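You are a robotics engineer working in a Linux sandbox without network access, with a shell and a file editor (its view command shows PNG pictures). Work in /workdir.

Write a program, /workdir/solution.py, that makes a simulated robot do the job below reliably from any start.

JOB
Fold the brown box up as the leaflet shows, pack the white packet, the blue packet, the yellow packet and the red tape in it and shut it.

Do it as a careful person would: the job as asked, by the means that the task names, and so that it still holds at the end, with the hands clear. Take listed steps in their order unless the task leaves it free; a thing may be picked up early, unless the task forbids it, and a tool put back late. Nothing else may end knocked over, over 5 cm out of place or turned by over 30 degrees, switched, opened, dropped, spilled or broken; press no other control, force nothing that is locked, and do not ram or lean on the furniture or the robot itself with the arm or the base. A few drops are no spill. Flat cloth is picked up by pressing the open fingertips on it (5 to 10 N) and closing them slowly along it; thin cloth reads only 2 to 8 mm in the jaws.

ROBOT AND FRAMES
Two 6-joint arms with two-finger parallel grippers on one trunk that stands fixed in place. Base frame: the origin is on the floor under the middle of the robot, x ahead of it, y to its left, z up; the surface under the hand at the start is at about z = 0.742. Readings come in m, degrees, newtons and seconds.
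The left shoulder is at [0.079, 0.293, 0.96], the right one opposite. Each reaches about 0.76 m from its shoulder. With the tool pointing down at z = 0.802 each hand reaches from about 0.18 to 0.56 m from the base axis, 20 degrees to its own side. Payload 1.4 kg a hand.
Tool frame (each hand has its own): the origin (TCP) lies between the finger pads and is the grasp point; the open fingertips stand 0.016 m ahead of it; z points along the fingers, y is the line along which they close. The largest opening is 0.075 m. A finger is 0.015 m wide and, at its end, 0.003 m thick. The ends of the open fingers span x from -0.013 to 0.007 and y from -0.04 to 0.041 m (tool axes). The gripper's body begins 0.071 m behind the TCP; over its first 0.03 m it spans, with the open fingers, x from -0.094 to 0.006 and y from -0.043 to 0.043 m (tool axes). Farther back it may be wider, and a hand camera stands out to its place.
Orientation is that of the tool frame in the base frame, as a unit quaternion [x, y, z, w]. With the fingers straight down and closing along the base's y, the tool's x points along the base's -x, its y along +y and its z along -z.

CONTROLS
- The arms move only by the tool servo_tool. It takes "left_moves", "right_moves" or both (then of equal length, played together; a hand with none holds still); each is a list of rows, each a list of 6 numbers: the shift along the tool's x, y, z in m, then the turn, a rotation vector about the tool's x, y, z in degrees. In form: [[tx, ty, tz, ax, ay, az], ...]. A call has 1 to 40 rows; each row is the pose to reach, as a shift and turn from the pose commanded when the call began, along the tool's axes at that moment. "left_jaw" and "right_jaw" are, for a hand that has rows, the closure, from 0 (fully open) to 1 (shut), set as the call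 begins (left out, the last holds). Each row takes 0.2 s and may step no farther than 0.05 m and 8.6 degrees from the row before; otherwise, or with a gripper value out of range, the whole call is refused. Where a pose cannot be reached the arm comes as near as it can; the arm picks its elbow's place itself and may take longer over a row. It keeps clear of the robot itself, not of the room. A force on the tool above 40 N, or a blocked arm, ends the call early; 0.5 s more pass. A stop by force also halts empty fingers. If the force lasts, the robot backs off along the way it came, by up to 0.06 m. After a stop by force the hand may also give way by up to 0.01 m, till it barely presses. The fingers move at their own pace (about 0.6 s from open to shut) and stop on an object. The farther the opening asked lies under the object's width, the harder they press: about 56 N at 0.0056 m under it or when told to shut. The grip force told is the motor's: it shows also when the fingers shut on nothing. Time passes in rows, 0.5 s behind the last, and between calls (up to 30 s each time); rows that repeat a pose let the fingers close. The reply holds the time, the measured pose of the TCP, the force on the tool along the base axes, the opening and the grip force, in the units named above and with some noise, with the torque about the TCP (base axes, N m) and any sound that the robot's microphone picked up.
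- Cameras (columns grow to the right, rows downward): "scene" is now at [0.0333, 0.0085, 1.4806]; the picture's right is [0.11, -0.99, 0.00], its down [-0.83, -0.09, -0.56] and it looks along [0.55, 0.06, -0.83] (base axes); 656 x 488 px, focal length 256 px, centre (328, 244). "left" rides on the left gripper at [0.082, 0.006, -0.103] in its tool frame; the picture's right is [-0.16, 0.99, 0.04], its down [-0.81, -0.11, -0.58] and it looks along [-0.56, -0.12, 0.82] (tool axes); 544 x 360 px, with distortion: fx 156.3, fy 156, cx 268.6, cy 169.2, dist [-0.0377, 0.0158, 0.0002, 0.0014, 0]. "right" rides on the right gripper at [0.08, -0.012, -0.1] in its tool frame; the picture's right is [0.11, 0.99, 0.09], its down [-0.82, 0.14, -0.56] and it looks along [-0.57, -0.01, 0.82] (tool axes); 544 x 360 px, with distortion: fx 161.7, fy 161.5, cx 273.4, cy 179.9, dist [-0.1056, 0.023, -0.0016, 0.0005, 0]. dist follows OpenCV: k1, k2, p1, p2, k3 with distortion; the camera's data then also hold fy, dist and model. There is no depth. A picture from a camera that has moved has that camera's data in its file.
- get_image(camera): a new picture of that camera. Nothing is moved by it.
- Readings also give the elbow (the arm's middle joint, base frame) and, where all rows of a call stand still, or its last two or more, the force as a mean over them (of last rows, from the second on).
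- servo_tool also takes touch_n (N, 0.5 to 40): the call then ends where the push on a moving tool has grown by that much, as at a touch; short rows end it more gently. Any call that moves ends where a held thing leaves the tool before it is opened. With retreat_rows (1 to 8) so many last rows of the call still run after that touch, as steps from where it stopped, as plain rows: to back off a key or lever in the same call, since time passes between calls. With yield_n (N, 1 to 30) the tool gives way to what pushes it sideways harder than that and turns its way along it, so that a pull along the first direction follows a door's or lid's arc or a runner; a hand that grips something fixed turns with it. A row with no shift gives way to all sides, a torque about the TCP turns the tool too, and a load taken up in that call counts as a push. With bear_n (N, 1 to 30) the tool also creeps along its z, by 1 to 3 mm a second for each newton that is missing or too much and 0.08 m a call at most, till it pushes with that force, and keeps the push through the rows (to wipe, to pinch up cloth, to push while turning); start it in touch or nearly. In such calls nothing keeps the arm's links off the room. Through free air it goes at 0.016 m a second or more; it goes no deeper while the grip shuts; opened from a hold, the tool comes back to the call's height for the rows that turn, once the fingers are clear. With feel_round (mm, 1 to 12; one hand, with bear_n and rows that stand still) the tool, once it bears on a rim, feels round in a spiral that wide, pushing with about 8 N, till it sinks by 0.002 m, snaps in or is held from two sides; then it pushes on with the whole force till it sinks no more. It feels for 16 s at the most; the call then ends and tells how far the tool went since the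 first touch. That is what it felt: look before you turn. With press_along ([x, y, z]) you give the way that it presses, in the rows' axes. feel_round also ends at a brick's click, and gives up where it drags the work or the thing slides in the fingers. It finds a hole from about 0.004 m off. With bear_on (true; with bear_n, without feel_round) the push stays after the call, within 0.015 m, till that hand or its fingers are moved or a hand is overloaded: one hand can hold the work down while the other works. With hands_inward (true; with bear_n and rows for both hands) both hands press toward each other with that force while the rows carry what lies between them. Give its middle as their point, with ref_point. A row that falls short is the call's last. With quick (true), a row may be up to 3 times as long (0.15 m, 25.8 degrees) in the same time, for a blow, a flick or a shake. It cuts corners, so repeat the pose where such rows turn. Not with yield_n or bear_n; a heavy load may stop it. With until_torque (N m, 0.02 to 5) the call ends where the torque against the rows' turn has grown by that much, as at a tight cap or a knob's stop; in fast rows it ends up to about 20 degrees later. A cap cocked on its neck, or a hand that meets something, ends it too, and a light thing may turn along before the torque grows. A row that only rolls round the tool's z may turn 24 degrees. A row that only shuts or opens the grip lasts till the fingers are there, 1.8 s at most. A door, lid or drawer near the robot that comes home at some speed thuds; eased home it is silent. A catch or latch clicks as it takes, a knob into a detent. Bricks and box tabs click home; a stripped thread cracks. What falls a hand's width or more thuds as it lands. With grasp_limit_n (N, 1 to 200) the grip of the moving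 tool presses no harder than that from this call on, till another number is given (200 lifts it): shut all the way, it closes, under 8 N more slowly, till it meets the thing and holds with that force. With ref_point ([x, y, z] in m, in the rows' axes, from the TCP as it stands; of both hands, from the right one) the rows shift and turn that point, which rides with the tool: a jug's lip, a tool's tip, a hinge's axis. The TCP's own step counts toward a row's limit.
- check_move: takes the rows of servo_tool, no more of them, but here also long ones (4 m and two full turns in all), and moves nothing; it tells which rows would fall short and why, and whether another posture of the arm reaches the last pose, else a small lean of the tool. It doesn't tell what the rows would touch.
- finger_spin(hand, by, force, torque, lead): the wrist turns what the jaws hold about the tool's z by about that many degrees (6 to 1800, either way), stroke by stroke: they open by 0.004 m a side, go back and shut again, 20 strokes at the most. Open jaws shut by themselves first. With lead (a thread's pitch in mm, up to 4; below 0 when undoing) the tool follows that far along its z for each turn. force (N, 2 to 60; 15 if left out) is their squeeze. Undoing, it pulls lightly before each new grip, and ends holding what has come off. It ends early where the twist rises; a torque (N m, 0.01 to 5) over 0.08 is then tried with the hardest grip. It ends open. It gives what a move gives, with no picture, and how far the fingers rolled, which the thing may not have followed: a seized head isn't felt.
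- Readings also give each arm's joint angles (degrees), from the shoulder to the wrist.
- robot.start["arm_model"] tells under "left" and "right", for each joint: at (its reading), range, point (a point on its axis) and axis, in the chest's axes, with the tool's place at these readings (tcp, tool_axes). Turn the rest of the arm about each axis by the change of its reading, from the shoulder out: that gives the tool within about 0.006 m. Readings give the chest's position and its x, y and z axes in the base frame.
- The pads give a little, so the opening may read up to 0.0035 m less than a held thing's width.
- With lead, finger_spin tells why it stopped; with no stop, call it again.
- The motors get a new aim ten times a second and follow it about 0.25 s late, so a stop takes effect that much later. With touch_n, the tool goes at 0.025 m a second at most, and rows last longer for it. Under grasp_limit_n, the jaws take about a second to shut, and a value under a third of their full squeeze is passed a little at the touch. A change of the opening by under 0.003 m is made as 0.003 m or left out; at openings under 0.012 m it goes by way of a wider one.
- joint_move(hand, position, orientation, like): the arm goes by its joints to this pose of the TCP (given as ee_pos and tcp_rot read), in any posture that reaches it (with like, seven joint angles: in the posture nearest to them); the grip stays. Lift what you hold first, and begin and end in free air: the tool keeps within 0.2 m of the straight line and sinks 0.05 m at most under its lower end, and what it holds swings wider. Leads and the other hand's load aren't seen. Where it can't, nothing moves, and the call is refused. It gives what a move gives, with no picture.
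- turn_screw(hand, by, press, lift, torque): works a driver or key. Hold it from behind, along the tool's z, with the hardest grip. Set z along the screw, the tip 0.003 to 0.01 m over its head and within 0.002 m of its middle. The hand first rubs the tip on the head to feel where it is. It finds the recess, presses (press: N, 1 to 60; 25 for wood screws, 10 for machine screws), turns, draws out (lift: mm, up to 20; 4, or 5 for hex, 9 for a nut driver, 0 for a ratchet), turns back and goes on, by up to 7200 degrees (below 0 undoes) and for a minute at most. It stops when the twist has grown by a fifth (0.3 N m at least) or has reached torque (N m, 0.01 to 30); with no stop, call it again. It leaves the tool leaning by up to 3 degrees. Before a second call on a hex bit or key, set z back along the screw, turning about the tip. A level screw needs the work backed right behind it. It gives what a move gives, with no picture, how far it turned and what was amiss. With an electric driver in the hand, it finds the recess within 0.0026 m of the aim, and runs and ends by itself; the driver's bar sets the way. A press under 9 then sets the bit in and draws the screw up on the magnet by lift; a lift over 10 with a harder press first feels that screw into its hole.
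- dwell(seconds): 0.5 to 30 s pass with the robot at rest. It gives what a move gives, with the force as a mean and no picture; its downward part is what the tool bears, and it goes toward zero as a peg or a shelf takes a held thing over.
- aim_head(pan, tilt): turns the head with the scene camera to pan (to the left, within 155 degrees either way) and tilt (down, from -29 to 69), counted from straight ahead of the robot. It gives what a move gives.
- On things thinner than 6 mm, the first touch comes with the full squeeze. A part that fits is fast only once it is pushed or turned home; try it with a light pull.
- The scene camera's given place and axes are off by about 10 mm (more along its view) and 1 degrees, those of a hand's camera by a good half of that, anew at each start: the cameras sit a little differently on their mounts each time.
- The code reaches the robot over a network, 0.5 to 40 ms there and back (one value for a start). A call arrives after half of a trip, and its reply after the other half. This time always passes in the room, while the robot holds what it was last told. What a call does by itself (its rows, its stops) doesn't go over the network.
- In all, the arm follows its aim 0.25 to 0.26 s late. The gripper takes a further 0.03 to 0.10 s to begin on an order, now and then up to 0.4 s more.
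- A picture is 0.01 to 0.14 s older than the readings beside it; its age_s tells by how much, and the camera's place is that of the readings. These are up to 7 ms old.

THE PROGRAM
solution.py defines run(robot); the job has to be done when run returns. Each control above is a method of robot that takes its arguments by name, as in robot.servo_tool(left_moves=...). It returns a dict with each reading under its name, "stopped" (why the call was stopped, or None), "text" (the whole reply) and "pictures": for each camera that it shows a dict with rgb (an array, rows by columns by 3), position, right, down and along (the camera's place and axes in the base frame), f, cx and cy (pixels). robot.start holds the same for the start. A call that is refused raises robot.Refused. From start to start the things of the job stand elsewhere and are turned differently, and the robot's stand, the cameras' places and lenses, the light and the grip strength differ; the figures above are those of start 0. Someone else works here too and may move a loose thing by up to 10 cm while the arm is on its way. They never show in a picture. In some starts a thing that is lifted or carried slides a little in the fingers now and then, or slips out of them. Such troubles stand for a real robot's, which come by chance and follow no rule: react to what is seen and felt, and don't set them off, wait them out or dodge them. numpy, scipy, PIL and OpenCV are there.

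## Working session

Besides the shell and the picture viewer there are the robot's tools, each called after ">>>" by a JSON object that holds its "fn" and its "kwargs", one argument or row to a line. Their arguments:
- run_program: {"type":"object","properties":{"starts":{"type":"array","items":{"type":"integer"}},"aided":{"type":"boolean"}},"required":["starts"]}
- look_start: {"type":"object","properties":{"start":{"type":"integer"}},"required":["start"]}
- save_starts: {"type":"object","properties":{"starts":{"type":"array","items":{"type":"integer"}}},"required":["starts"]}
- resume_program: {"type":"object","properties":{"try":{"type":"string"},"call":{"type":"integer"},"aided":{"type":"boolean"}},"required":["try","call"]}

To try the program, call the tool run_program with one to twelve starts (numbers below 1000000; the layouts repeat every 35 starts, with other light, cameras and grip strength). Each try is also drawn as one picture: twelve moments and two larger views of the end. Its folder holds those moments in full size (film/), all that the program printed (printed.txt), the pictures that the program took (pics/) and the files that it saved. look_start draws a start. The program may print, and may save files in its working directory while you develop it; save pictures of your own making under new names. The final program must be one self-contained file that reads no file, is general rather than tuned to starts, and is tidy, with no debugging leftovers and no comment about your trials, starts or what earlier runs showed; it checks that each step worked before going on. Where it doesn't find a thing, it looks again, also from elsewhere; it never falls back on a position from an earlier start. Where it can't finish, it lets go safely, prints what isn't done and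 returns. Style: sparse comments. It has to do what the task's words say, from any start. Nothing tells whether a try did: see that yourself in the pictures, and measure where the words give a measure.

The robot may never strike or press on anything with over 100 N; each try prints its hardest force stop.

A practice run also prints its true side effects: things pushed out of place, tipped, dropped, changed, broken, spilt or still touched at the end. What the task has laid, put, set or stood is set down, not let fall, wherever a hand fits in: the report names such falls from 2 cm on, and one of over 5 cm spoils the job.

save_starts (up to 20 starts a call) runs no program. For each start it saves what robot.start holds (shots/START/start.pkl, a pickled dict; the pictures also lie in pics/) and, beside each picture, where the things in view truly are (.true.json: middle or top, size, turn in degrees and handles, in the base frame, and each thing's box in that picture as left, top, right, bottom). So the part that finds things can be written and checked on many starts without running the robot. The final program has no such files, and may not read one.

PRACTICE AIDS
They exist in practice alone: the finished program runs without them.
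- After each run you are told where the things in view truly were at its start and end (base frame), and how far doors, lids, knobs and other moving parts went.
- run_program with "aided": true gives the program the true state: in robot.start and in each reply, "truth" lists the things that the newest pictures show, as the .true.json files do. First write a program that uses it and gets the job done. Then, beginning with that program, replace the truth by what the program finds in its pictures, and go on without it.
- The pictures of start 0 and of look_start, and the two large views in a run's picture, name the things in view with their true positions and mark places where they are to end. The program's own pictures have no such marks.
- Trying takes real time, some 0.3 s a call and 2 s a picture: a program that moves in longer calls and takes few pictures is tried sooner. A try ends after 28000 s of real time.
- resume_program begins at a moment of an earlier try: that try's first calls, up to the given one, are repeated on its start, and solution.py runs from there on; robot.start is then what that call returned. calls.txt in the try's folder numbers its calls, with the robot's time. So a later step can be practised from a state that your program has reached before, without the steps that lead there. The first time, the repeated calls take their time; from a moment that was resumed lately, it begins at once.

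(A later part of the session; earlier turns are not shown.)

>>> {"fn": "run_program", "kwargs": {
  "starts": [21,4,1,3,5,7,9,10,11,12,14,15],
  "aided": true
}}

```text
start 21: the program ran to its end; ended at 222 s after 103 calls; force stops 0; side effects: none; picture: runs/078_start21/film.png
truly, at the start (base frame, m): brown box middle [0.386, -0.063, 0.75], turned 173.0 degrees; white packet middle [0.472, 0.172, 0.759], turned 78.0 degrees; brown box inside top [0.386, -0.065, 0.751], turned 173.0 degrees; blue packet middle [0.594, 0.135, 0.759], turned 65.0 degrees; yellow packet middle [0.4, 0.222, 0.758], turned -19.0 degrees; red tape middle [0.324, 0.18, 0.758], turned 21.0 degrees; brown box right side middle [0.27, -0.05, 0.75], turned to 0.0 degrees (shut 90.0, open 0.0); brown box right back ear middle [0.256, -0.171, 0.75], turned to 0.0 degrees (shut 90.0, open 0.0); brown box inner wall middle [0.407, 0.115, 0.75], turned to 0.0 degrees (shut 90.0, open 0.0); brown box wall top middle [0.404, 0.087, 0.75], turned to -0.0 degrees (shut 90.0, open 0.0); brown box right front ear middle [0.284, 0.072, 0.75], turned to -0.0 degrees (shut 90.0, open 0.0); brown box back wall middle [0.373, -0.185, 0.75], turned to -0.0 degrees (shut 90.0, open 0.0); brown box front wall middle [0.4, 0.058, 0.75], turned to -0.0 degrees (shut 90.0, open 0.0); small buffing wheel middle [0.301, 0.381, 0.755], turned -74.0 degrees; knurled nut middle [0.372, 0.382, 0.756], turned 108.0 degrees; large buffing wheel middle [0.226, 0.389, 0.755], turned -97.0 degrees
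truly, at the end (base frame, m): brown box middle [0.39, -0.064, 0.75], turned 174.0 degrees; white packet middle [0.472, 0.172, 0.759], turned 78.0 degrees; brown box inside top [0.39, -0.066, 0.751], turned 174.0 degrees; blue packet middle [0.594, 0.135, 0.759], turned 65.0 degrees; yellow packet middle [0.4, 0.222, 0.758], turned -19.0 degrees; red tape middle [0.324, 0.18, 0.758], turned 21.0 degrees; brown box inner wall middle [0.41, 0.114, 0.751], turned to 1.2 degrees (shut 90.0, open 0.0); brown box wall top middle [0.407, 0.086, 0.75], turned to 1.2 degrees (shut 90.0, open 0.0); brown box front wall middle [0.403, 0.057, 0.75], turned to -0.0 degrees (shut 90.0, open 0.0); brown box right front ear middle [0.287, 0.07, 0.753], turned to 0.0 degrees (shut 90.0, open 0.0); brown box left front ear middle [0.52, 0.045, 0.753], turned to -0.0 degrees (shut 90.0, open 0.0); brown box right side middle [0.274, -0.051, 0.753], turned to 5.9 degrees (shut 90.0, open 0.0); brown box left side middle [0.506, -0.077, 0.753], turned to 6.5 degrees (shut 90.0, open 0.0); knurled nut middle [0.372, 0.382, 0.756], turned 108.0 degrees; small buffing wheel middle [0.301, 0.381, 0.755], turned -74.0 degrees; brown box back wall middle [0.376, -0.186, 0.75], turned to -0.0 degrees (shut 90.0, open 0.0)
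truly, parts that move: brown box right side turns from 90 (shut) to 0 (open) degrees: 0 at the start, 0 to 22.9 on the way, 5.9 at the end; brown box right back ear turns from 90 (shut) to 0 (open) degrees: 0 at the start, 0 to 0.1 on the way, 0 at the end; brown box inner wall turns from 90 (shut) to 0 (open) degrees: 0 at the start, 0 to 12.2 on the way, 1.2 at the end; brown box wall top turns from 90 (shut) to 0 (open) degrees: -0 at the start, -0 to 11 on the way, 1.2 at the end; brown box right front ear turns from 90 (shut) to 0 (open) degrees: -0 at the start, -0 to -0 on the way, 0 at the end; brown box back wall turns from 90 (shut) to 0 (open) degrees: -0 at the start, -0.1 to -0 on the way, -0 at the end; brown box front wall turns from 90 (shut) to 0 (open) degrees: -0 at the start, -0.1 to 0.1 on the way, -0 at the end; brown box right lid wing turns from 90 (shut) to 0 (open) degrees: 0 at the start, 0 to 26.7 on the way, 7.6 at the end

start 4: the program ran to its end; ended at 201 s after 102 calls; force stops 0; side effects: none; picture: runs/078_start4/film.png
truly, at the start (base frame, m): brown box middle [0.393, -0.143, 0.75], turned 168.0 degrees; white packet middle [0.421, 0.098, 0.76], turned -165.0 degrees; brown box inside top [0.392, -0.144, 0.752], turned 168.0 degrees; blue packet middle [0.313, 0.122, 0.759], turned 141.0 degrees; yellow packet middle [0.442, 0.166, 0.759], turned -8.0 degrees; red tape middle [0.593, 0.143, 0.758], turned 104.0 degrees; knurled nut middle [0.405, 0.284, 0.756], turned 139.0 degrees; brown box right side middle [0.278, -0.118, 0.75], turned to 0.0 degrees (shut 90.0, open 0.0); oil bottle middle [0.404, 0.349, 0.787], turned -82.0 degrees; small buffing wheel middle [0.328, 0.301, 0.756], turned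 -99.0 degrees; brown box right front ear middle [0.304, 0.002, 0.75], turned to -0.0 degrees (shut 90.0, open 0.0); brown box front wall middle [0.418, -0.023, 0.75], turned to -0.0 degrees (shut 90.0, open 0.0); large buffing wheel middle [0.254, 0.286, 0.756], turned -91.0 degrees; brown box wall top middle [0.424, 0.005, 0.75], turned to -0.0 degrees (shut 90.0, open 0.0); brown box right back ear middle [0.253, -0.237, 0.75], turned to 0.0 degrees (shut 90.0, open 0.0); brown box inner wall middle [0.43, 0.033, 0.75], turned to 0.0 degrees (shut 90.0, open 0.0)
truly, at the end (base frame, m): brown box middle [0.393, -0.142, 0.75], turned 168.0 degrees; white packet middle [0.421, 0.099, 0.76], turned -165.0 degrees; brown box inside top [0.393, -0.144, 0.752], turned 168.0 degrees; blue packet middle [0.313, 0.122, 0.759], turned 141.0 degrees; yellow packet middle [0.442, 0.166, 0.759], turned -8.0 degrees; red tape middle [0.593, 0.143, 0.758], turned 104.0 degrees; brown box inner wall middle [0.431, 0.033, 0.75], turned to 0.1 degrees (shut 90.0, open 0.0); brown box wall top middle [0.425, 0.005, 0.75], turned to 0.3 degrees (shut 90.0, open 0.0); brown box front wall middle [0.419, -0.023, 0.75], turned to -0.0 degrees (shut 90.0, open 0.0); brown box left front ear middle [0.533, -0.047, 0.753], turned to 0.0 degrees (shut 90.0, open 0.0); brown box right front ear middle [0.305, 0.002, 0.753], turned to 0.1 degrees (shut 90.0, open 0.0); brown box left side middle [0.508, -0.167, 0.753], turned to 6.5 degrees (shut 90.0, open 0.0); brown box right side middle [0.279, -0.118, 0.753], turned to 5.6 degrees (shut 90.0, open 0.0); polishing case middle [0.243, 0.525, 0.786], turned -91.0 degrees; knurled nut middle [0.405, 0.284, 0.756], turned 139.0 degrees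; small buffing wheel middle [0.328, 0.301, 0.756], turned -99.0 degrees
truly, parts that move: brown box right side turns from 90 (shut) to 0 (open) degrees: 0 at the start, 0 to 22.6 on the way, 5.6 at the end; brown box right front ear turns from 90 (shut) to 0 (open) degrees: -0 at the start, -0 to 0.1 on the way, 0.1 at the end; brown box front wall turns from 90 (shut) to 0 (open) degrees: -0 at the start, -0.1 to -0 on the way, -0 at the end; brown box wall top turns from 90 (shut) to 0 (open) degrees: -0 at the start, -0 to 1.5 on the way, 0.3 at the end; brown box right back ear turns from 90 (shut) to 0 (open) degrees: 0 at the start, 0 to 0.1 on the way, 0.1 at the end; brown box inner wall turns from 90 (shut) to 0 (open) degrees: 0 at the start, 0 to 1.3 on the way, 0.1 at the end; brown box back wall turns from 90 (shut) to 0 (open) degrees: -0 at the start, -0.1 to -0 on the way, -0 at the end; brown box left side turns from 90 (shut) to 0 (open) degrees: 0 at the start, 0 to 23.7 on the way, 6.5 at the end

start 1: the program ran to its end; ended at 200 s after 97 calls; force stops 0; side effects: none; picture: runs/078_start1/film.png
truly, at the start (base frame, m): brown box middle [0.445, -0.045, 0.732], turned 166.0 degrees; white packet middle [0.323, 0.156, 0.741], turned 63.0 degrees; brown box inside top [0.444, -0.047, 0.733], turned 166.0 degrees; blue packet middle [0.549, 0.216, 0.741], turned 174.0 degrees; yellow packet middle [0.647, 0.23, 0.74], turned -1.0 degrees; red tape middle [0.444, 0.2, 0.74], turned 42.0 degrees; polishing case middle [0.203, 0.587, 0.767], turned -92.0 degrees; brown box right side middle [0.331, -0.017, 0.732], turned to 0.0 degrees (shut 90.0, open 0.0); brown box right back ear middle [0.302, -0.136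, 0.732], turned to 0.0 degrees (shut 90.0, open 0.0); white polish bar middle [0.386, 0.57, 0.742], turned -81.0 degrees; small buffing wheel middle [0.371, 0.394, 0.737], turned -57.0 degrees; large buffing wheel middle [0.27, 0.316, 0.737], turned -61.0 degrees; medium buffing wheel middle [0.154, 0.323, 0.737], turned -101.0 degrees; oil bottle middle [0.438, 0.445, 0.768], turned -35.0 degrees; brown polish bar middle [0.432, 0.525, 0.742], turned -63.0 degrees; green polish bar middle [0.39, 0.629, 0.742], turned -93.0 degrees
truly, at the end (base frame, m): brown box middle [0.446, -0.045, 0.732], turned 166.0 degrees; white packet middle [0.323, 0.156, 0.741], turned 63.0 degrees; brown box inside top [0.446, -0.047, 0.733], turned 166.0 degrees; blue packet middle [0.549, 0.216, 0.741], turned 174.0 degrees; yellow packet middle [0.647, 0.23, 0.74], turned -1.0 degrees; red tape middle [0.444, 0.2, 0.74], turned 42.0 degrees; brown box inner wall middle [0.49, 0.129, 0.733], turned to 1.1 degrees (shut 90.0, open 0.0); brown box wall top middle [0.483, 0.102, 0.732], turned to 1.1 degrees (shut 90.0, open 0.0); brown box front wall middle [0.476, 0.074, 0.732], turned to -0.0 degrees (shut 90.0, open 0.0); brown box right front ear middle [0.363, 0.102, 0.734], turned to 0.0 degrees (shut 90.0, open 0.0); brown box left front ear middle [0.59, 0.045, 0.734], turned to -0.0 degrees (shut 90.0, open 0.0); brown box right side middle [0.333, -0.016, 0.734], turned to 6.1 degrees (shut 90.0, open 0.0); knurled nut middle [0.423, 0.333, 0.738], turned 130.0 degrees; brown box left side middle [0.56, -0.074, 0.734], turned to 5.8 degrees (shut 90.0, open 0.0); large buffing wheel middle [0.27, 0.316, 0.737], turned -61.0 degrees; small buffing wheel middle [0.371,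 0.394, 0.737], turned -57.0 degrees
truly, parts that move: brown box right side turns from 90 (shut) to 0 (open) degrees: 0 at the start, 0 to 23.3 on the way, 6.1 at the end; brown box right back ear turns from 90 (shut) to 0 (open) degrees: 0 at the start, 0 to 0 on the way, 0 at the end; brown box right front ear turns from 90 (shut) to 0 (open) degrees: -0 at the start, -0 to -0 on the way, 0 at the end; brown box back wall turns from 90 (shut) to 0 (open) degrees: -0 at the start, -0.1 to -0 on the way, -0 at the end; brown box right lid wing turns from 90 (shut) to 0 (open) degrees: 0 at the start, 0 to 27.7 on the way, 8.2 at the end; brown box front wall turns from 90 (shut) to 0 (open) degrees: -0 at the start, -0.1 to -0 on the way, -0 at the end; brown box lid flap turns from 90 (shut) to 0 (open) degrees: 0 at the start, 0 to 26.6 on the way, 7.4 at the end; brown box inner wall turns from 90 (shut) to 0 (open) degrees: -0 at the start, -0 to 11.2 on the way, 1.1 at the end

start 3: the program ran to its end; ended at 153 s after 78 calls; force stops 0; side effects: none; picture: runs/078_start3/film.png
truly, at the start (base frame, m): brown box middle [0.469, -0.127, 0.742], turned -176.0 degrees; white packet middle [0.376, 0.218, 0.751], turned -180.0 degrees; brown box inside top [0.469, -0.128, 0.743], turned -176.0 degrees; blue packet middle [0.542, 0.135, 0.751], turned 23.0 degrees; yellow packet middle [0.396, 0.14, 0.75], turned -135.0 degrees; red tape middle [0.661, 0.154, 0.75], turned 43.0 degrees; polishing case middle [0.212, 0.519, 0.777], turned -85.0 degrees; brown box right side middle [0.352, -0.136, 0.742], turned to 0.0 degrees (shut 90.0, open 0.0); brown box right front ear middle [0.343, -0.014, 0.742], turned to -0.0 degrees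 (shut 90.0, open 0.0); white polish bar middle [0.388, 0.516, 0.752], turned -83.0 degrees; brown polish bar middle [0.403, 0.465, 0.752], turned -88.0 degrees; brown box right back ear middle [0.361, -0.257, 0.742], turned to 0.0 degrees (shut 90.0, open 0.0); oil bottle middle [0.438, 0.39, 0.778], turned -39.0 degrees; green polish bar middle [0.415, 0.577, 0.752], turned -74.0 degrees; large buffing wheel middle [0.244, 0.276, 0.747], turned -90.0 degrees; small buffing wheel middle [0.36, 0.302, 0.747], turned -87.0 degrees
truly, at the end (base frame, m): brown box middle [0.473, -0.126, 0.742], turned -176.0 degrees; white packet middle [0.376, 0.218, 0.751], turned -180.0 degrees; brown box inside top [0.473, -0.127, 0.743], turned -176.0 degrees; blue packet middle [0.542, 0.135, 0.751], turned 23.0 degrees; yellow packet middle [0.396, 0.14, 0.75], turned -135.0 degrees; red tape middle [0.661, 0.154, 0.75], turned 43.0 degrees; brown box inner wall middle [0.459, 0.053, 0.743], turned to 1.3 degrees (shut 90.0, open 0.0); brown box wall top middle [0.461, 0.025, 0.742], turned to 1.3 degrees (shut 90.0, open 0.0); brown box front wall middle [0.463, -0.004, 0.742], turned to -0.0 degrees (shut 90.0, open 0.0); brown box right front ear middle [0.347, -0.012, 0.745], turned to 0.0 degrees (shut 90.0, open 0.0); brown box left front ear middle [0.58, 0.005, 0.742], turned to 0.0 degrees (shut 90.0, open 0.0); brown box right side middle [0.356, -0.135, 0.745], turned to 6.0 degrees (shut 90.0, open 0.0); brown box left side middle [0.59, -0.117, 0.742], turned to 0.0 degrees (shut 90.0, open 0.0); knurled nut middle [0.419, 0.308, 0.748], turned 69.0 degrees; small buffing wheel middle [0.36, 0.302, 0.747], turned -87.0 degrees; large buffing wheel middle [0.244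, 0.276, 0.747], turned -90.0 degrees
truly, parts that move: brown box right side turns from 90 (shut) to 0 (open) degrees: 0 at the start, 0 to 22.8 on the way, 6 at the end; brown box right front ear turns from 90 (shut) to 0 (open) degrees: -0 at the start, -0 to -0 on the way, 0 at the end; brown box right back ear turns from 90 (shut) to 0 (open) degrees: 0 at the start, 0 to 0 on the way, 0 at the end; brown box front wall turns from 90 (shut) to 0 (open) degrees: -0 at the start, -0.1 to -0 on the way, -0 at the end; brown box wall top turns from 90 (shut) to 0 (open) degrees: -0 at the start, -0 to 10.8 on the way, 1.3 at the end; brown box back wall turns from 90 (shut) to 0 (open) degrees: -0 at the start, -0.1 to -0 on the way, -0 at the end; brown box inner wall turns from 90 (shut) to 0 (open) degrees: 0 at the start, 0 to 11.2 on the way, 1.3 at the end; brown box right lid wing turns from 90 (shut) to 0 (open) degrees: 0 at the start, 0 to 27.6 on the way, 8.2 at the end

start 5: the program ran to its end; ended at 190 s after 89 calls; force stops 0; side effects: none; picture: runs/078_start5/film.png
truly, at the start (base frame, m): brown box middle [0.421, -0.077, 0.745], turned 163.0 degrees; white packet middle [0.515, 0.177, 0.754], turned 179.0 degrees; brown box inside top [0.42, -0.079, 0.746], turned 163.0 degrees; blue packet middle [0.367, 0.182, 0.754], turned -46.0 degrees; yellow packet middle [0.616, 0.233, 0.753], turned 89.0 degrees; red tape middle [0.442, 0.253, 0.753], turned -165.0 degrees; brown box right side middle [0.309, -0.043, 0.745], turned to 0.0 degrees (shut 90.0, open 0.0); brown box right back ear middle [0.273, -0.16, 0.745], turned to 0.0 degrees (shut 90.0, open 0.0); brown box right front ear middle [0.344, 0.074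, 0.745], turned to -0.0 degrees (shut 90.0, open 0.0); brown box back wall middle [0.385, -0.194, 0.745], turned to -0.0 degrees (shut 90.0, open 0.0); large buffing wheel middle [0.293, 0.37, 0.75], turned -107.0 degrees; brown box front wall middle [0.456, 0.04, 0.745], turned to -0.0 degrees (shut 90.0, open 0.0); small buffing wheel middle [0.36, 0.387, 0.75], turned -89.0 degrees; knurled nut middle [0.425, 0.366, 0.751], turned 128.0 degrees; brown box right lid wing middle [0.247, -0.278, 0.745], turned to 0.0 degrees (shut 90.0, open 0.0); brown box inner wall middle [0.473, 0.094, 0.745], turned to -0.0 degrees (shut 90.0, open 0.0)
truly, at the end (base frame, m): brown box middle [0.419, -0.075, 0.745], turned 163.0 degrees; white packet middle [0.515, 0.177, 0.754], turned 179.0 degrees; brown box inside top [0.418, -0.077, 0.746], turned 163.0 degrees; blue packet middle [0.367, 0.182, 0.754], turned -46.0 degrees; yellow packet middle [0.616, 0.233, 0.753], turned 89.0 degrees; red tape middle [0.442, 0.253, 0.753], turned -165.0 degrees; brown box inner wall middle [0.473, 0.096, 0.746], turned to 1.2 degrees (shut 90.0, open 0.0); brown box wall top middle [0.464, 0.069, 0.745], turned to 1.2 degrees (shut 90.0, open 0.0); brown box front wall middle [0.455, 0.042, 0.745], turned to -0.0 degrees (shut 90.0, open 0.0); brown box right front ear middle [0.344, 0.077, 0.745], turned to 0.0 degrees (shut 90.0, open 0.0); brown box left front ear middle [0.567, 0.007, 0.747], turned to -0.0 degrees (shut 90.0, open 0.0); brown box right side middle [0.307, -0.04, 0.745], turned to 0.1 degrees (shut 90.0, open 0.0); brown box left side middle [0.53, -0.11, 0.747], turned to 5.9 degrees (shut 90.0, open 0.0); knurled nut middle [0.425, 0.366, 0.751], turned 128.0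 degrees; small buffing wheel middle [0.36, 0.387, 0.75], turned -89.0 degrees; brown box lid flap middle [0.313, -0.41, 0.748], turned to 8.3 degrees (shut 90.0, open 0.0)
truly, parts that move: brown box right side turns from 90 (shut) to 0 (open) degrees: 0 at the start, 0 to 0.1 on the way, 0.1 at the end; brown box right back ear turns from 90 (shut) to 0 (open) degrees: 0 at the start, 0 to 0 on the way, 0 at the end; brown box right front ear turns from 90 (shut) to 0 (open) degrees: -0 at the start, -0 to -0 on the way, 0 at the end; brown box back wall turns from 90 (shut) to 0 (open) degrees: -0 at the start, -0.1 to -0 on the way, -0 at the end; brown box front wall turns from 90 (shut) to 0 (open) degrees: -0 at the start, -0.1 to 0.2 on the way, -0 at the end; brown box right lid wing turns from 90 (shut) to 0 (open) degrees: 0 at the start, 0 to 0 on the way, 0 at the end; brown box inner wall turns from 90 (shut) to 0 (open) degrees: -0 at the start, -0 to 11.4 on the way, 1.2 at the end; brown box wall top turns from 90 (shut) to 0 (open) degrees: -0 at the start, -0 to 11.4 on the way, 1.2 at the end

start 7: the program ran to its end; ended at 175 s after 88 calls; force stops 0; side effects: none; picture: runs/078_start7/film.png
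truly, at the start (base frame, m): brown box middle [0.437, -0.133, 0.744], turned -179.0 degrees; white packet middle [0.591, 0.182, 0.753], turned 20.0 degrees; brown box inside top [0.437, -0.135, 0.745], turned -179.0 degrees; blue packet middle [0.31, 0.245, 0.753], turned -163.0 degrees; yellow packet middle [0.42, 0.249, 0.752], turned 176.0 degrees; red tape middle [0.32, 0.164, 0.752], turned 24.0 degrees; brown box right side middle [0.32, -0.136, 0.744], turned to 0.0 degrees (shut 90.0, open 0.0); brown box right front ear middle [0.317, -0.013, 0.744], turned to -0.0 degrees (shut 90.0, open 0.0); brown box front wall middle [0.434, -0.011, 0.744], turned to -0.0 degrees (shut 90.0, open 0.0); small buffing wheel middle [0.365, 0.368, 0.749], turned -85.0 degrees; brown box right back ear middle [0.323, -0.257, 0.744], turned to 0.0 degrees (shut 90.0, open 0.0); brown box wall top middle [0.434, 0.018, 0.744], turned to -0.0 degrees (shut 90.0, open 0.0); brown box inner wall middle [0.433, 0.047, 0.744], turned to 0.0 degrees (shut 90.0, open 0.0); large buffing wheel middle [0.258, 0.369, 0.749], turned -103.0 degrees; brown box back wall middle [0.44, -0.255, 0.744], turned to -0.0 degrees (shut 90.0, open 0.0); knurled nut middle [0.443, 0.423, 0.75], turned 97.0 degrees
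truly, at the end (base frame, m): brown box middle [0.437, -0.131, 0.744], turned -179.0 degrees; white packet middle [0.591, 0.182, 0.753], turned 20.0 degrees; brown box inside top [0.437, -0.132, 0.745], turned -179.0 degrees; blue packet middle [0.31, 0.245, 0.753], turned -163.0 degrees; yellow packet middle [0.42, 0.249, 0.752], turned 176.0 degrees; red tape middle [0.32, 0.164, 0.752], turned 24.0 degrees; brown box inner wall middle [0.434, 0.049, 0.745], turned to 1.1 degrees (shut 90.0, open 0.0); brown box wall top middle [0.435, 0.02, 0.744], turned to 1.1 degrees (shut 90.0, open 0.0); brown box front wall middle [0.435, -0.009, 0.744], turned to -0.0 degrees (shut 90.0, open 0.0); brown box right front ear middle [0.318, -0.01, 0.746], turned to 0.0 degrees (shut 90.0, open 0.0); brown box left front ear middle [0.552, -0.006, 0.744], turned to 0.0 degrees (shut 90.0, open 0.0); brown box right side middle [0.32, -0.133, 0.746], turned to 5.8 degrees (shut 90.0, open 0.0); brown box left side middle [0.554, -0.129, 0.744], turned to 0.0 degrees (shut 90.0, open 0.0); box leaflet middle [0.689, -0.097, 0.875], turned -89.0 degrees; brown box back wall middle [0.439, -0.253, 0.744], turned to -0.0 degrees (shut 90.0, open 0.0); brown box right back ear middle [0.323, -0.255, 0.746], turned to 0.1 degrees (shut 90.0, open 0.0)
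truly, parts that move: brown box right side turns from 90 (shut) to 0 (open) degrees: 0 at the start, 0 to 23.1 on the way, 5.8 at the end; brown box right front ear turns from 90 (shut) to 0 (open) degrees: -0 at the start, -0 to -0 on the way, 0 at the end; brown box front wall turns from 90 (shut) to 0 (open) degrees: -0 at the start, -0.1 to -0 on the way, -0 at the end; brown box right back ear turns from 90 (shut) to 0 (open) degrees: 0 at the start, 0 to 0.1 on the way, 0.1 at the end; brown box wall top turns from 90 (shut) to 0 (open) degrees: -0 at the start, -0 to 10.4 on the way, 1.1 at the end; brown box inner wall turns from 90 (shut) to 0 (open) degrees: 0 at the start, 0 to 11.3 on the way, 1.1 at the end; brown box back wall turns from 90 (shut) to 0 (open) degrees: -0 at the start, -0.1 to -0 on the way, -0 at the end; brown box left side turns from 90 (shut) to 0 (open) degrees: 0 at the start, 0 to 0 on the way, 0 at the end

start 9: the program ran to its end; ended at 207 s after 99 calls; force stops 0; side effects: none; picture: runs/078_start9/film.png
truly, at the start (base frame, m): brown box middle [0.476, -0.06, 0.734], turned 167.0 degrees; white packet middle [0.578, 0.224, 0.743], turned 163.0 degrees; brown box inside top [0.475, -0.061, 0.735], turned 167.0 degrees; blue packet middle [0.666, 0.292, 0.743], turned 170.0 degrees; yellow packet middle [0.487, 0.341, 0.742], turned -70.0 degrees; red tape middle [0.345, 0.238, 0.742], turned -138.0 degrees; brown box right side middle [0.362, -0.032, 0.734], turned to 0.0 degrees (shut 90.0, open 0.0); brown box right back ear middle [0.334, -0.151, 0.734], turned to 0.0 degrees (shut 90.0, open 0.0); brown box right front ear middle [0.391, 0.087, 0.734], turned to -0.0 degrees (shut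 90.0, open 0.0); brown box back wall middle [0.447, -0.178, 0.734], turned to -0.0 degrees (shut 90.0, open 0.0); brown box right lid wing middle [0.315, -0.271, 0.734], turned to 0.0 degrees (shut 90.0, open 0.0); brown box front wall middle [0.504, 0.059, 0.734], turned to -0.0 degrees (shut 90.0, open 0.0); large buffing wheel middle [0.276, 0.406, 0.739], turned -97.0 degrees; medium buffing wheel middle [0.192, 0.377, 0.739], turned -122.0 degrees; brown box wall top middle [0.511, 0.087, 0.734], turned to -0.0 degrees (shut 90.0, open 0.0); small buffing wheel middle [0.352, 0.439, 0.739], turned -41.0 degrees
truly, at the end (base frame, m): brown box middle [0.477, -0.059, 0.734], turned 166.0 degrees; white packet middle [0.578, 0.224, 0.743], turned 163.0 degrees; brown box inside top [0.476, -0.06, 0.735], turned 166.0 degrees; blue packet middle [0.666, 0.292, 0.743], turned 170.0 degrees; yellow packet middle [0.487, 0.341, 0.742], turned -70.0 degrees; red tape middle [0.345, 0.238, 0.742], turned -138.0 degrees; brown box inner wall middle [0.521, 0.115, 0.735], turned to 1.2 degrees (shut 90.0, open 0.0); brown box wall top middle [0.514, 0.088, 0.734], turned to 1.1 degrees (shut 90.0, open 0.0); brown box front wall middle [0.507, 0.06, 0.734], turned to -0.0 degrees (shut 90.0, open 0.0); brown box right front ear middle [0.393, 0.089, 0.737], turned to 0.0 degrees (shut 90.0, open 0.0); brown box left front ear middle [0.62, 0.031, 0.737], turned to 0.0 degrees (shut 90.0, open 0.0); brown box right side middle [0.363, -0.03, 0.737], turned to 5.9 degrees (shut 90.0, open 0.0); brown box left side middle [0.59, -0.087, 0.737], turned to 6.1 degrees (shut 90.0, open 0.0); brown box back wall middle [0.447, -0.177, 0.734], turned to 0.0 degrees (shut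 90.0, open 0.0); box leaflet middle [0.772, -0.03, 0.865], turned -84.0 degrees; brown box right back ear middle [0.334, -0.148, 0.737], turned to 0.0 degrees (shut 90.0, open 0.0)
truly, parts that move: brown box right side turns from 90 (shut) to 0 (open) degrees: 0 at the start, 0 to 23 on the way, 5.9 at the end; brown box right back ear turns from 90 (shut) to 0 (open) degrees: 0 at the start, 0 to 0 on the way, 0 at the end; brown box right front ear turns from 90 (shut) to 0 (open) degrees: -0 at the start, -0 to -0 on the way, 0 at the end; brown box back wall turns from 90 (shut) to 0 (open) degrees: -0 at the start, -0.1 to -0 on the way, 0 at the end; brown box right lid wing turns from 90 (shut) to 0 (open) degrees: 0 at the start, 0 to 26.7 on the way, 7.6 at the end; brown box front wall turns from 90 (shut) to 0 (open) degrees: -0 at the start, -0.1 to 0.1 on the way, -0 at the end; brown box wall top turns from 90 (shut) to 0 (open) degrees: -0 at the start, -0 to 11.1 on the way, 1.1 at the end; brown box lid flap turns from 90 (shut) to 0 (open) degrees: 0 at the start, 0 to 26.1 on the way, 7 at the end

start 10: the program ran to its end; ended at 166 s after 86 calls; force stops 0; side effects: none; picture: runs/078_start10/film.png
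truly, at the start (base frame, m): brown box middle [0.502, -0.147, 0.734], turned -174.0 degrees; white packet middle [0.346, 0.16, 0.743], turned 59.0 degrees; brown box inside top [0.502, -0.148, 0.735], turned -174.0 degrees; blue packet middle [0.431, 0.228, 0.743], turned -78.0 degrees; yellow packet middle [0.44, 0.123, 0.742], turned -73.0 degrees; red tape middle [0.574, 0.21, 0.742], turned -132.0 degrees; brown box right side middle [0.386, -0.159, 0.734], turned to 0.0 degrees (shut 90.0, open 0.0); brown box right front ear middle [0.373, -0.037, 0.734], turned to -0.0 degrees (shut 90.0, open 0.0); small buffing wheel middle [0.367, 0.313, 0.739], turned -119.0 degrees; large buffing wheel middle [0.282, 0.321, 0.739], turned -84.0 degrees; knurled nut middle [0.458, 0.315, 0.74], turned 125.0 degrees; oil bottle middle [0.433, 0.372, 0.77], turned -38.0 degrees; medium buffing wheel middle [0.181, 0.316, 0.739], turned -90.0 degrees; brown box right back ear middle [0.398, -0.28, 0.734], turned to 0.0 degrees (shut 90.0, open 0.0); brown box front wall middle [0.489, -0.025, 0.734], turned to -0.0 degrees (shut 90.0, open 0.0); brown box wall top middle [0.486, 0.004, 0.734], turned to -0.0 degrees (shut 90.0, open 0.0)
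truly, at the end (base frame, m): brown box middle [0.506, -0.146, 0.734], turned -174.0 degrees; white packet middle [0.346, 0.16, 0.743], turned 59.0 degrees; brown box inside top [0.506, -0.148, 0.735], turned -174.0 degrees; blue packet middle [0.431, 0.228, 0.743], turned -78.0 degrees; yellow packet middle [0.44, 0.123, 0.742], turned -73.0 degrees; red tape middle [0.574, 0.21, 0.742], turned -132.0 degrees; brown box inner wall middle [0.487, 0.032, 0.735], turned to 1.1 degrees (shut 90.0, open 0.0); brown box wall top middle [0.49, 0.004, 0.734], turned to 1.1 degrees (shut 90.0, open 0.0); brown box front wall middle [0.493, -0.025, 0.734], turned to -0.0 degrees (shut 90.0, open 0.0); brown box right front ear middle [0.377, -0.037, 0.737], turned to 0.0 degrees (shut 90.0, open 0.0); brown box left front ear middle [0.609, -0.012, 0.734], turned to 0.1 degrees (shut 90.0, open 0.0); brown box right side middle [0.389, -0.159, 0.737], turned to 6.1 degrees (shut 90.0, open 0.0); brown box left side middle [0.622, -0.134, 0.734], turned to 0.0 degrees (shut 90.0, open 0.0); polishing case middle [0.243, 0.556, 0.769], turned -84.0 degrees; knurled nut middle [0.458, 0.315, 0.74], turned 125.0 degrees; small buffing wheel middle [0.367, 0.313, 0.739], turned -119.0 degrees
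truly, parts that move: brown box right side turns from 90 (shut) to 0 (open) degrees: 0 at the start, 0 to 23.1 on the way, 6.1 at the end; brown box right front ear turns from 90 (shut) to 0 (open) degrees: -0 at the start, -0 to -0 on the way, 0 at the end; brown box right back ear turns from 90 (shut) to 0 (open) degrees: 0 at the start, 0 to 0 on the way, 0 at the end; brown box front wall turns from 90 (shut) to 0 (open) degrees: -0 at the start, -0.1 to -0 on the way, -0 at the end; brown box wall top turns from 90 (shut) to 0 (open) degrees: -0 at the start, -0 to 10.8 on the way, 1.1 at the end; brown box inner wall turns from 90 (shut) to 0 (open) degrees: 0 at the start, 0 to 11.2 on the way, 1.1 at the end; brown box back wall turns from 90 (shut) to 0 (open) degrees: -0 at the start, -0.1 to -0 on the way, -0 at the end; brown box right lid wing turns from 90 (shut) to 0 (open) degrees: 0 at the start, 0 to 28.1 on the way, 8.4 at the end

start 11: the program ran to its end; ended at 194 s after 99 calls; force stops 0; side effects: none; picture: runs/078_start11/film.png
truly, at the start (base frame, m): brown box middle [0.353, -0.222, 0.737], turned -178.0 degrees; white packet middle [0.469, 0.031, 0.747], turned -86.0 degrees; brown box inside top [0.353, -0.224, 0.739], turned -178.0 degrees; blue packet middle [0.423, 0.141, 0.746], turned -23.0 degrees; yellow packet middle [0.59, 0.116, 0.746], turned 100.0 degrees; red tape middle [0.342, 0.101, 0.745], turned -73.0 degrees; white polish bar middle [0.398, 0.488, 0.748], turned -90.0 degrees; brown box front wall middle [0.348, -0.1, 0.737], turned to -0.0 degrees (shut 90.0, open 0.0); oil bottle middle [0.335, 0.366, 0.774], turned -46.0 degrees; green polish bar middle [0.449, 0.555, 0.748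], turned -80.0 degrees; brown box wall top middle [0.346, -0.071, 0.737], turned to -0.0 degrees (shut 90.0, open 0.0); brown polish bar middle [0.446, 0.42, 0.748], turned -59.0 degrees; brown box left side middle [0.47, -0.217, 0.737], turned to 0.0 degrees (shut 90.0, open 0.0); brown box inner wall middle [0.345, -0.042, 0.737], turned to 0.0 degrees (shut 90.0, open 0.0); brown box left front ear middle [0.464, -0.094, 0.737], turned to -0.0 degrees (shut 90.0, open 0.0); polishing case middle [0.208, 0.556, 0.773], turned -97.0 degrees
truly, at the end (base frame, m): brown box middle [0.358, -0.219, 0.737], turned -177.0 degrees; white packet middle [0.469, 0.031, 0.747], turned -86.0 degrees; brown box inside top [0.358, -0.221, 0.739], turned -177.0 degrees; blue packet middle [0.423, 0.141, 0.746], turned -23.0 degrees; yellow packet middle [0.59, 0.116, 0.746], turned 100.0 degrees; red tape middle [0.342, 0.101, 0.745], turned -73.0 degrees; brown box inner wall middle [0.349, -0.039, 0.738], turned to 1.1 degrees (shut 90.0, open 0.0); brown box wall top middle [0.35, -0.068, 0.737], turned to 1.0 degrees (shut 90.0, open 0.0); brown box front wall middle [0.352, -0.097, 0.737], turned to -0.0 degrees (shut 90.0, open 0.0); brown box right front ear middle [0.235, -0.102, 0.74], turned to 0.1 degrees (shut 90.0, open 0.0); brown box left front ear middle [0.469, -0.091, 0.739], turned to 0.0 degrees (shut 90.0, open 0.0); brown box right side middle [0.241, -0.224, 0.74], turned to 6.3 degrees (shut 90.0, open 0.0); brown box left side middle [0.475, -0.213, 0.739], turned to 4.5 degrees (shut 90.0, open 0.0); polishing case middle [0.208, 0.556, 0.773], turned -97.0 degrees; small buffing wheel middle [0.346, 0.251, 0.743], turned -126.0 degrees; brown box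 back wall middle [0.363, -0.341, 0.737], turned to 0.0 degrees (shut 90.0, open 0.0)
truly, parts that move: brown box front wall turns from 90 (shut) to 0 (open) degrees: -0 at the start, -0.1 to 0.1 on the way, -0 at the end; brown box wall top turns from 90 (shut) to 0 (open) degrees: -0 at the start, -0 to 11.3 on the way, 1 at the end; brown box left side turns from 90 (shut) to 0 (open) degrees: 0 at the start, 0 to 5.2 on the way, 4.5 at the end; brown box inner wall turns from 90 (shut) to 0 (open) degrees: 0 at the start, 0 to 11.8 on the way, 1.1 at the end; brown box left front ear turns from 90 (shut) to 0 (open) degrees: -0 at the start, -0 to -0 on the way, 0 at the end; brown box right side turns from 90 (shut) to 0 (open) degrees: 0 at the start, 0 to 23.7 on the way, 6.3 at the end; brown box right front ear turns from 90 (shut) to 0 (open) degrees: -0 at the start, -0 to 0.1 on the way, 0.1 at the end; brown box back wall turns from 90 (shut) to 0 (open) degrees: -0 at the start, -0.1 to -0 on the way, 0 at the end

start 12: the program ran to its end; ended at 196 s after 99 calls; force stops 0; side effects: none; picture: runs/078_start12/film.png
truly, at the start (base frame, m): brown box middle [0.423, -0.181, 0.744], turned 175.0 degrees; white packet middle [0.575, 0.109, 0.753], turned 72.0 degrees; brown box inside top [0.422, -0.182, 0.745], turned 175.0 degrees; blue packet middle [0.495, 0.056, 0.753], turned -138.0 degrees; yellow packet middle [0.442, 0.14, 0.752], turned 131.0 degrees; red tape middle [0.327, 0.122, 0.752], turned -177.0 degrees; brown box right side middle [0.306, -0.17, 0.744], turned to 0.0 degrees (shut 90.0, open 0.0); brown box right back ear middle [0.295, -0.291, 0.744], turned to 0.0 degrees (shut 90.0, open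 0.0); brown box right front ear middle [0.318, -0.048, 0.744], turned to -0.0 degrees (shut 90.0, open 0.0); brown box back wall middle [0.411, -0.302, 0.744], turned to -0.0 degrees (shut 90.0, open 0.0); brown box front wall middle [0.434, -0.059, 0.744], turned to -0.0 degrees (shut 90.0, open 0.0); small buffing wheel middle [0.355, 0.23, 0.749], turned -112.0 degrees; large buffing wheel middle [0.284, 0.243, 0.749], turned -113.0 degrees; brown box wall top middle [0.437, -0.03, 0.744], turned to -0.0 degrees (shut 90.0, open 0.0); brown box left side middle [0.539, -0.192, 0.744], turned to 0.0 degrees (shut 90.0, open 0.0); brown box inner wall middle [0.44, -0.002, 0.744], turned to 0.0 degrees (shut 90.0, open 0.0)
truly, at the end (base frame, m): brown box middle [0.421, -0.184, 0.744], turned 174.0 degrees; white packet middle [0.575, 0.109, 0.753], turned 72.0 degrees; brown box inside top [0.421, -0.186, 0.745], turned 174.0 degrees; blue packet middle [0.495, 0.056, 0.753], turned -138.0 degrees; yellow packet middle [0.442, 0.14, 0.752], turned 131.0 degrees; red tape middle [0.327, 0.122, 0.752], turned -177.0 degrees; brown box inner wall middle [0.439, -0.006, 0.745], turned to 1.4 degrees (shut 90.0, open 0.0); brown box wall top middle [0.436, -0.034, 0.744], turned to 1.3 degrees (shut 90.0, open 0.0); brown box front wall middle [0.434, -0.063, 0.744], turned to -0.1 degrees (shut 90.0, open 0.0); brown box right front ear middle [0.317, -0.051, 0.747], turned to -0.0 degrees (shut 90.0, open 0.0); brown box left front ear middle [0.55, -0.074, 0.747], turned to -0.0 degrees (shut 90.0, open 0.0); brown box right side middle [0.305, -0.173, 0.747], turned to 6.3 degrees (shut 90.0, open 0.0); brown box left side middle [0.538, -0.196, 0.747], turned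 to 6.9 degrees (shut 90.0, open 0.0); small buffing wheel middle [0.355, 0.23, 0.749], turned -112.0 degrees; polishing case middle [0.27, 0.514, 0.779], turned -92.0 degrees; large buffing wheel middle [0.284, 0.243, 0.749], turned -113.0 degrees
truly, parts that move: brown box right side turns from 90 (shut) to 0 (open) degrees: 0 at the start, 0 to 23.3 on the way, 6.3 at the end; brown box right back ear turns from 90 (shut) to 0 (open) degrees: 0 at the start, 0 to 0 on the way, 0 at the end; brown box right front ear turns from 90 (shut) to 0 (open) degrees: -0 at the start, -0 to -0 on the way, -0 at the end; brown box back wall turns from 90 (shut) to 0 (open) degrees: -0 at the start, -0.1 to -0 on the way, -0 at the end; brown box front wall turns from 90 (shut) to 0 (open) degrees: -0 at the start, -0.1 to -0 on the way, -0.1 at the end; brown box wall top turns from 90 (shut) to 0 (open) degrees: -0 at the start, -0 to 10.5 on the way, 1.3 at the end; brown box left side turns from 90 (shut) to 0 (open) degrees: 0 at the start, 0 to 24.9 on the way, 6.9 at the end; brown box inner wall turns from 90 (shut) to 0 (open) degrees: 0 at the start, 0 to 11.5 on the way, 1.4 at the end

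start 14: the program ran to its end; ended at 216 s after 102 calls; force stops 0; side effects: none; picture: runs/078_start14/film.png
truly, at the start (base frame, m): brown box middle [0.387, -0.088, 0.747], turned -165.0 degrees; white packet middle [0.489, 0.19, 0.757], turned 21.0 degrees; brown box inside top [0.388, -0.089, 0.749], turned -165.0 degrees; blue packet middle [0.387, 0.283, 0.756], turned -50.0 degrees; yellow packet middle [0.285, 0.167, 0.756], turned 30.0 degrees; red tape middle [0.637, 0.204, 0.755], turned 76.0 degrees; brown box right side middle [0.274, -0.118, 0.747], turned to 0.0 degrees (shut 90.0, open 0.0); brown box right front ear middle [0.243, 0.001, 0.747], turned to -0.0 degrees (shut 90.0, open 0.0); brown box front wall middle [0.356, 0.031, 0.747], turned to -0.0 degrees (shut 90.0, open 0.0); brown box wall top middle [0.348, 0.059, 0.747], turned to -0.0 degrees (shut 90.0, open 0.0); brown box right back ear middle [0.305, -0.235, 0.747], turned to 0.0 degrees (shut 90.0, open 0.0); brown box back wall middle [0.419, -0.206, 0.747], turned to -0.0 degrees (shut 90.0, open 0.0); brown box inner wall middle [0.341, 0.086, 0.747], turned to 0.0 degrees (shut 90.0, open 0.0); small buffing wheel middle [0.264, 0.311, 0.753], turned -88.0 degrees; brown box left side middle [0.5, -0.057, 0.747], turned to 0.0 degrees (shut 90.0, open 0.0); brown box left front ear middle [0.469, 0.061, 0.747], turned to -0.0 degrees (shut 90.0, open 0.0)
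truly, at the end (base frame, m): brown box middle [0.387, -0.086, 0.747], turned -165.0 degrees; white packet middle [0.489, 0.19, 0.757], turned 21.0 degrees; brown box inside top [0.388, -0.088, 0.749], turned -165.0 degrees; blue packet middle [0.387, 0.283, 0.756], turned -50.0 degrees; yellow packet middle [0.285, 0.167, 0.756], turned 30.0 degrees; red tape middle [0.637, 0.204, 0.755], turned 76.0 degrees; brown box inner wall middle [0.341, 0.088, 0.749], turned to 1.2 degrees (shut 90.0, open 0.0); brown box wall top middle [0.348, 0.06, 0.747], turned to 1.2 degrees (shut 90.0, open 0.0); brown box front wall middle [0.356, 0.032, 0.747], turned to -0.0 degrees (shut 90.0, open 0.0); brown box left front ear middle [0.468, 0.063, 0.75], turned to -0.0 degrees (shut 90.0, open 0.0); brown box right front ear middle [0.243, 0.002, 0.75], turned to 0.0 degrees (shut 90.0, open 0.0); brown box left side middle [0.5, -0.056, 0.75], turned to 5.0 degrees (shut 90.0, open 0.0); brown box right side middle [0.274, -0.116, 0.75], turned to 5.7 degrees (shut 90.0, open 0.0); small buffing wheel middle [0.264, 0.311, 0.753], turned -88.0 degrees; large buffing wheel middle [0.182, 0.325, 0.753], turned -83.0 degrees; knurled nut middle [0.367, 0.388, 0.753], turned 119.0 degrees
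truly, parts that move: brown box right side turns from 90 (shut) to 0 (open) degrees: 0 at the start, 0 to 21.8 on the way, 5.7 at the end; brown box right front ear turns from 90 (shut) to 0 (open) degrees: -0 at the start, -0 to -0 on the way, 0 at the end; brown box front wall turns from 90 (shut) to 0 (open) degrees: -0 at the start, -0.1 to 0.2 on the way, -0 at the end; brown box wall top turns from 90 (shut) to 0 (open) degrees: -0 at the start, -0 to 11.1 on the way, 1.2 at the end; brown box right back ear turns from 90 (shut) to 0 (open) degrees: 0 at the start, 0 to 0.3 on the way, 0.3 at the end; brown box back wall turns from 90 (shut) to 0 (open) degrees: -0 at the start, -0.1 to 0.1 on the way, -0 at the end; brown box inner wall turns from 90 (shut) to 0 (open) degrees: 0 at the start, 0 to 11.7 on the way, 1.2 at the end; brown box left side turns from 90 (shut) to 0 (open) degrees: 0 at the start, 0 to 5.8 on the way, 5 at the end

start 15: the program ran to its end; ended at 199 s after 96 calls; force stops 0; side effects: none; picture: runs/078_start15/film.png
truly, at the start (base frame, m): brown box middle [0.485, -0.212, 0.742], turned 167.0 degrees; white packet middle [0.522, 0.101, 0.752], turned -173.0 degrees; brown box inside top [0.484, -0.214, 0.744], turned 167.0 degrees; blue packet middle [0.621, 0.098, 0.751], turned -4.0 degrees; yellow packet middle [0.362, 0.107, 0.751], turned 71.0 degrees; red tape middle [0.604, 0.162, 0.75], turned -126.0 degrees; brown box right side middle [0.371, -0.186, 0.742], turned to 0.0 degrees (shut 90.0, open 0.0); large buffing wheel middle [0.284, 0.267, 0.748], turned -85.0 degrees; brown box right back ear middle [0.344, -0.305, 0.742], turned to 0.0 degrees (shut 90.0, open 0.0); knurled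 nut middle [0.46, 0.267, 0.748], turned 44.0 degrees; brown box right front ear middle [0.398, -0.067, 0.742], turned to -0.0 degrees (shut 90.0, open 0.0); small buffing wheel middle [0.399, 0.331, 0.748], turned -43.0 degrees; medium buffing wheel middle [0.2, 0.259, 0.748], turned -85.0 degrees; brown box back wall middle [0.458, -0.331, 0.742], turned to -0.0 degrees (shut 90.0, open 0.0); oil bottle middle [0.47, 0.352, 0.779], turned -116.0 degrees; brown box front wall middle [0.512, -0.093, 0.742], turned to -0.0 degrees (shut 90.0, open 0.0)
truly, at the end (base frame, m): brown box middle [0.484, -0.213, 0.742], turned 167.0 degrees; white packet middle [0.522, 0.101, 0.752], turned -173.0 degrees; brown box inside top [0.484, -0.215, 0.744], turned 167.0 degrees; blue packet middle [0.621, 0.098, 0.751], turned -4.0 degrees; yellow packet middle [0.362, 0.107, 0.751], turned 71.0 degrees; red tape middle [0.604, 0.162, 0.75], turned -126.0 degrees; brown box inner wall middle [0.523, -0.038, 0.743], turned to 1.1 degrees (shut 90.0, open 0.0); brown box wall top middle [0.517, -0.065, 0.742], turned to 1.1 degrees (shut 90.0, open 0.0); brown box front wall middle [0.511, -0.094, 0.742], turned to -0.0 degrees (shut 90.0, open 0.0); brown box right front ear middle [0.397, -0.068, 0.745], turned to 0.0 degrees (shut 90.0, open 0.0); brown box left front ear middle [0.625, -0.119, 0.745], turned to 0.0 degrees (shut 90.0, open 0.0); brown box right side middle [0.37, -0.187, 0.745], turned to 6.3 degrees (shut 90.0, open 0.0); brown box left side middle [0.598, -0.239, 0.745], turned to 5.9 degrees (shut 90.0, open 0.0); polishing case middle [0.226, 0.542, 0.778], turned -85.0 degrees; knurled nut middle [0.46, 0.267, 0.748], turned 44.0 degrees; brown box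 back wall middle [0.457, -0.332, 0.742], turned to 0.0 degrees (shut 90.0, open 0.0)
truly, parts that move: brown box right side turns from 90 (shut) to 0 (open) degrees: 0 at the start, 0 to 23.6 on the way, 6.3 at the end; brown box right back ear turns from 90 (shut) to 0 (open) degrees: 0 at the start, 0 to 0 on the way, 0 at the end; brown box right front ear turns from 90 (shut) to 0 (open) degrees: -0 at the start, -0 to -0 on the way, 0 at the end; brown box back wall turns from 90 (shut) to 0 (open) degrees: -0 at the start, -0.1 to -0 on the way, 0 at the end; brown box front wall turns from 90 (shut) to 0 (open) degrees: -0 at the start, -0.1 to 0.1 on the way, -0 at the end; brown box wall top turns from 90 (shut) to 0 (open) degrees: -0 at the start, -0 to 10.5 on the way, 1.1 at the end; brown box right lid wing turns from 90 (shut) to 0 (open) degrees: 0 at the start, 0 to 29.1 on the way, 9.2 at the end; brown box inner wall turns from 90 (shut) to 0 (open) degrees: 0 at the start, -0.2 to 11 on the way, 1.1 at the end
```

```bash
cd /workdir/runs; for d in 078*; do grep '^S' $d/log.txt | sed "s/^/${d#078_start} /"; done | awk '{print $2,$1,$3,$4,$5,$6,$9,$NF}' | sed 's/(i[-0-9]*//g' | sort | paste - - ; grep -h -v '^S\|noway\|DONE' 078*/log.txt | head; grep -h 'rest -\?0$' 078*/log.txt
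```

```text
S18 1 Rs r L0 0/66.6/13 23/64.8/16 6	S18 1 in l L-12 0/65.9/14 21/57.6/10 2
S18 10 Rs r L0 0/66.3/15 23/64.8/14 6	S18 10 in r L-12 0/66.7/14 21/57.7/12 2
S18 11 Lw r L0 0/65.8/14 27/63.6/15 8	S18 11 flap r L0 0/67.2/14 28/63.6/16 8
S18 12 Ls r L0 0/68.6/14 25/66.8/15 7	S18 12 Rw r L0 0/60.0/15 26/58.1/12 8
S18 14 Lw r L0 0/66.9/16 6/54.7/0 6	S18 14 flap r L0 0/69.1/15 28/66.6/15 9
S18 15 Rs r L0 0/65.7/15 24/64.0/15 6	S18 15 in r L-12 0/68.7/15 20/57.8/10 2
S18 21 Ls r L0 0/68.9/14 23/67.1/16 6	S18 21 Rw r L22 0/66.3/14 27/58.0/12 8
S18 3 Rs r L0 0/64.9/13 23/63.6/15 6	S18 3 in l L-12 0/67.8/10 21/66.1/15 2
S18 4 Rs r L0 0/63.2/16 23/57.8/10 5	S18 4 in r L-12 0/68.2/16 3/54.5/0 0
S18 5 Rs r L0 0/71.1/10 0/54.6/0 0	S18 5 in l L0 0/68.7/15 21/67.5/12 2
S18 7 Rw r L0 0/65.4/12 2/57.5/0 2	S18 9 Rs r L0 0/65.4/14 23/63.6/14 6
S18 9 in l L0 0/70.7/14 21/69.2/16 2	S20 1 Ls r L12 0/68.0/16 22/58.0/11 6
S20 1 Rw r L0 1/65.2/14 28/63.0/17 8	S20 10 Rw r L0 0/66.7/15 28/64.2/16 8
S20 11 Rs r L-30 1/65.2/11 24/60.0/15 6	S20 11 in r L0 0/65.6/14 22/64.2/16 2
S20 12 Lw r L0 0/67.7/13 29/65.2/16 9	S20 12 flap r L0 0/67.0/14 29/64.4/16 9
S20 14 Rs l L0 0/67.8/16 22/66.6/17 6	S20 14 in l L0 0/64.6/15 21/63.4/16 2
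S20 15 Ls r L30 0/67.6/14 23/58.2/12 6	S20 15 Rw r L0 0/66.4/15 29/64.0/16 9
S20 21 Lw r L0 0/62.7/10 26/57.7/11 7	S20 21 flap r L0 0/67.1/11 28/64.0/16 8
S20 3 Rw r L0 0/64.3/14 28/62.1/16 8	S20 4 Ls r L0 0/69.0/14 24/67.3/18 6
S20 4 Rw r L30 0/63.5/14 0/55.0/0 0	S20 5 Ls r L12 0/69.0/16 22/58.5/12 6
S20 7 Lw r L0 0/68.3/10 28/65.7/17 9	S20 7 flap r L0 0/71.5/14 0/54.5/0 0
S20 9 Ls r L22 0/69.0/15 23/58.9/12 6	S20 9 Rw r L0 0/61.9/15 27/59.9/19 7
S23 1 Lw r L0 0/68.0/15 9/56.9/0 7	S23 1 flap r L0 0/66.6/15 27/59.4/13 7
S23 10 flap r L12 0/67.9/15 27/59.8/14 8	S23 11 Ls r L0 0/67.4/14 5/56.2/0 4
S23 11 Rw r L0 0/66.0/14 28/63.6/20 9	S23 12 Rs r L0 0/65.0/15 23/63.4/21 6
S23 12 in r L0 0/70.8/13 21/69.2/20 3	S23 14 Ls r L0 0/68.8/16 6/56.0/0 5
S23 14 Rw r L0 0/66.2/15 27/58.9/14 8	S23 15 Lw r L0 0/66.1/12 27/58.8/12 8
S23 15 flap r L0 0/68.3/14 26/59.8/13 7	S23 21 Rs l L0 0/65.5/12 23/63.7/20 6
S23 21 in l L0 1/66.3/13 22/64.7/22 2	S23 3 flap r L0 0/66.8/16 27/59.8/16 7
S23 4 Lw r L0 0/68.5/16 27/58.1/9 7	S23 4 flap r L0 0/67.6/10 26/59.2/10 7
S23 5 Lw r L0 0/70.2/15 9/57.0/0 7	S23 5 flap r L0 0/66.9/16 27/64.8/18 8
S23 7 Rs r L0 0/64.8/16 23/58.5/14 6	S23 7 in l L-12 0/66.8/15 20/58.7/13 2
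S23 9 Lw r L0 0/67.6/13 8/54.7/0 6	S23 9 flap r L0 0/68.0/13 26/58.7/14 7
S20 Rw r L30 0/63.5/14(i-21 dz-3.3 F26) 0/55.0/0(i-20 dz14.8 F30) rest 0
S18 in r L-12 0/68.2/16(i-10 dz-2.4 F26) 3/54.5/0(i-10 dz13.6 F26) rest 0
S18 Rs r L0 0/71.1/10(i-18 dz-3.0 F29) 0/54.6/0(i-16 dz13.9 F29) rest 0
S20 flap r L0 0/71.5/14(i-27 dz-3.7 F31) 0/54.5/0(i-26 dz13.5 F28) rest 0
```

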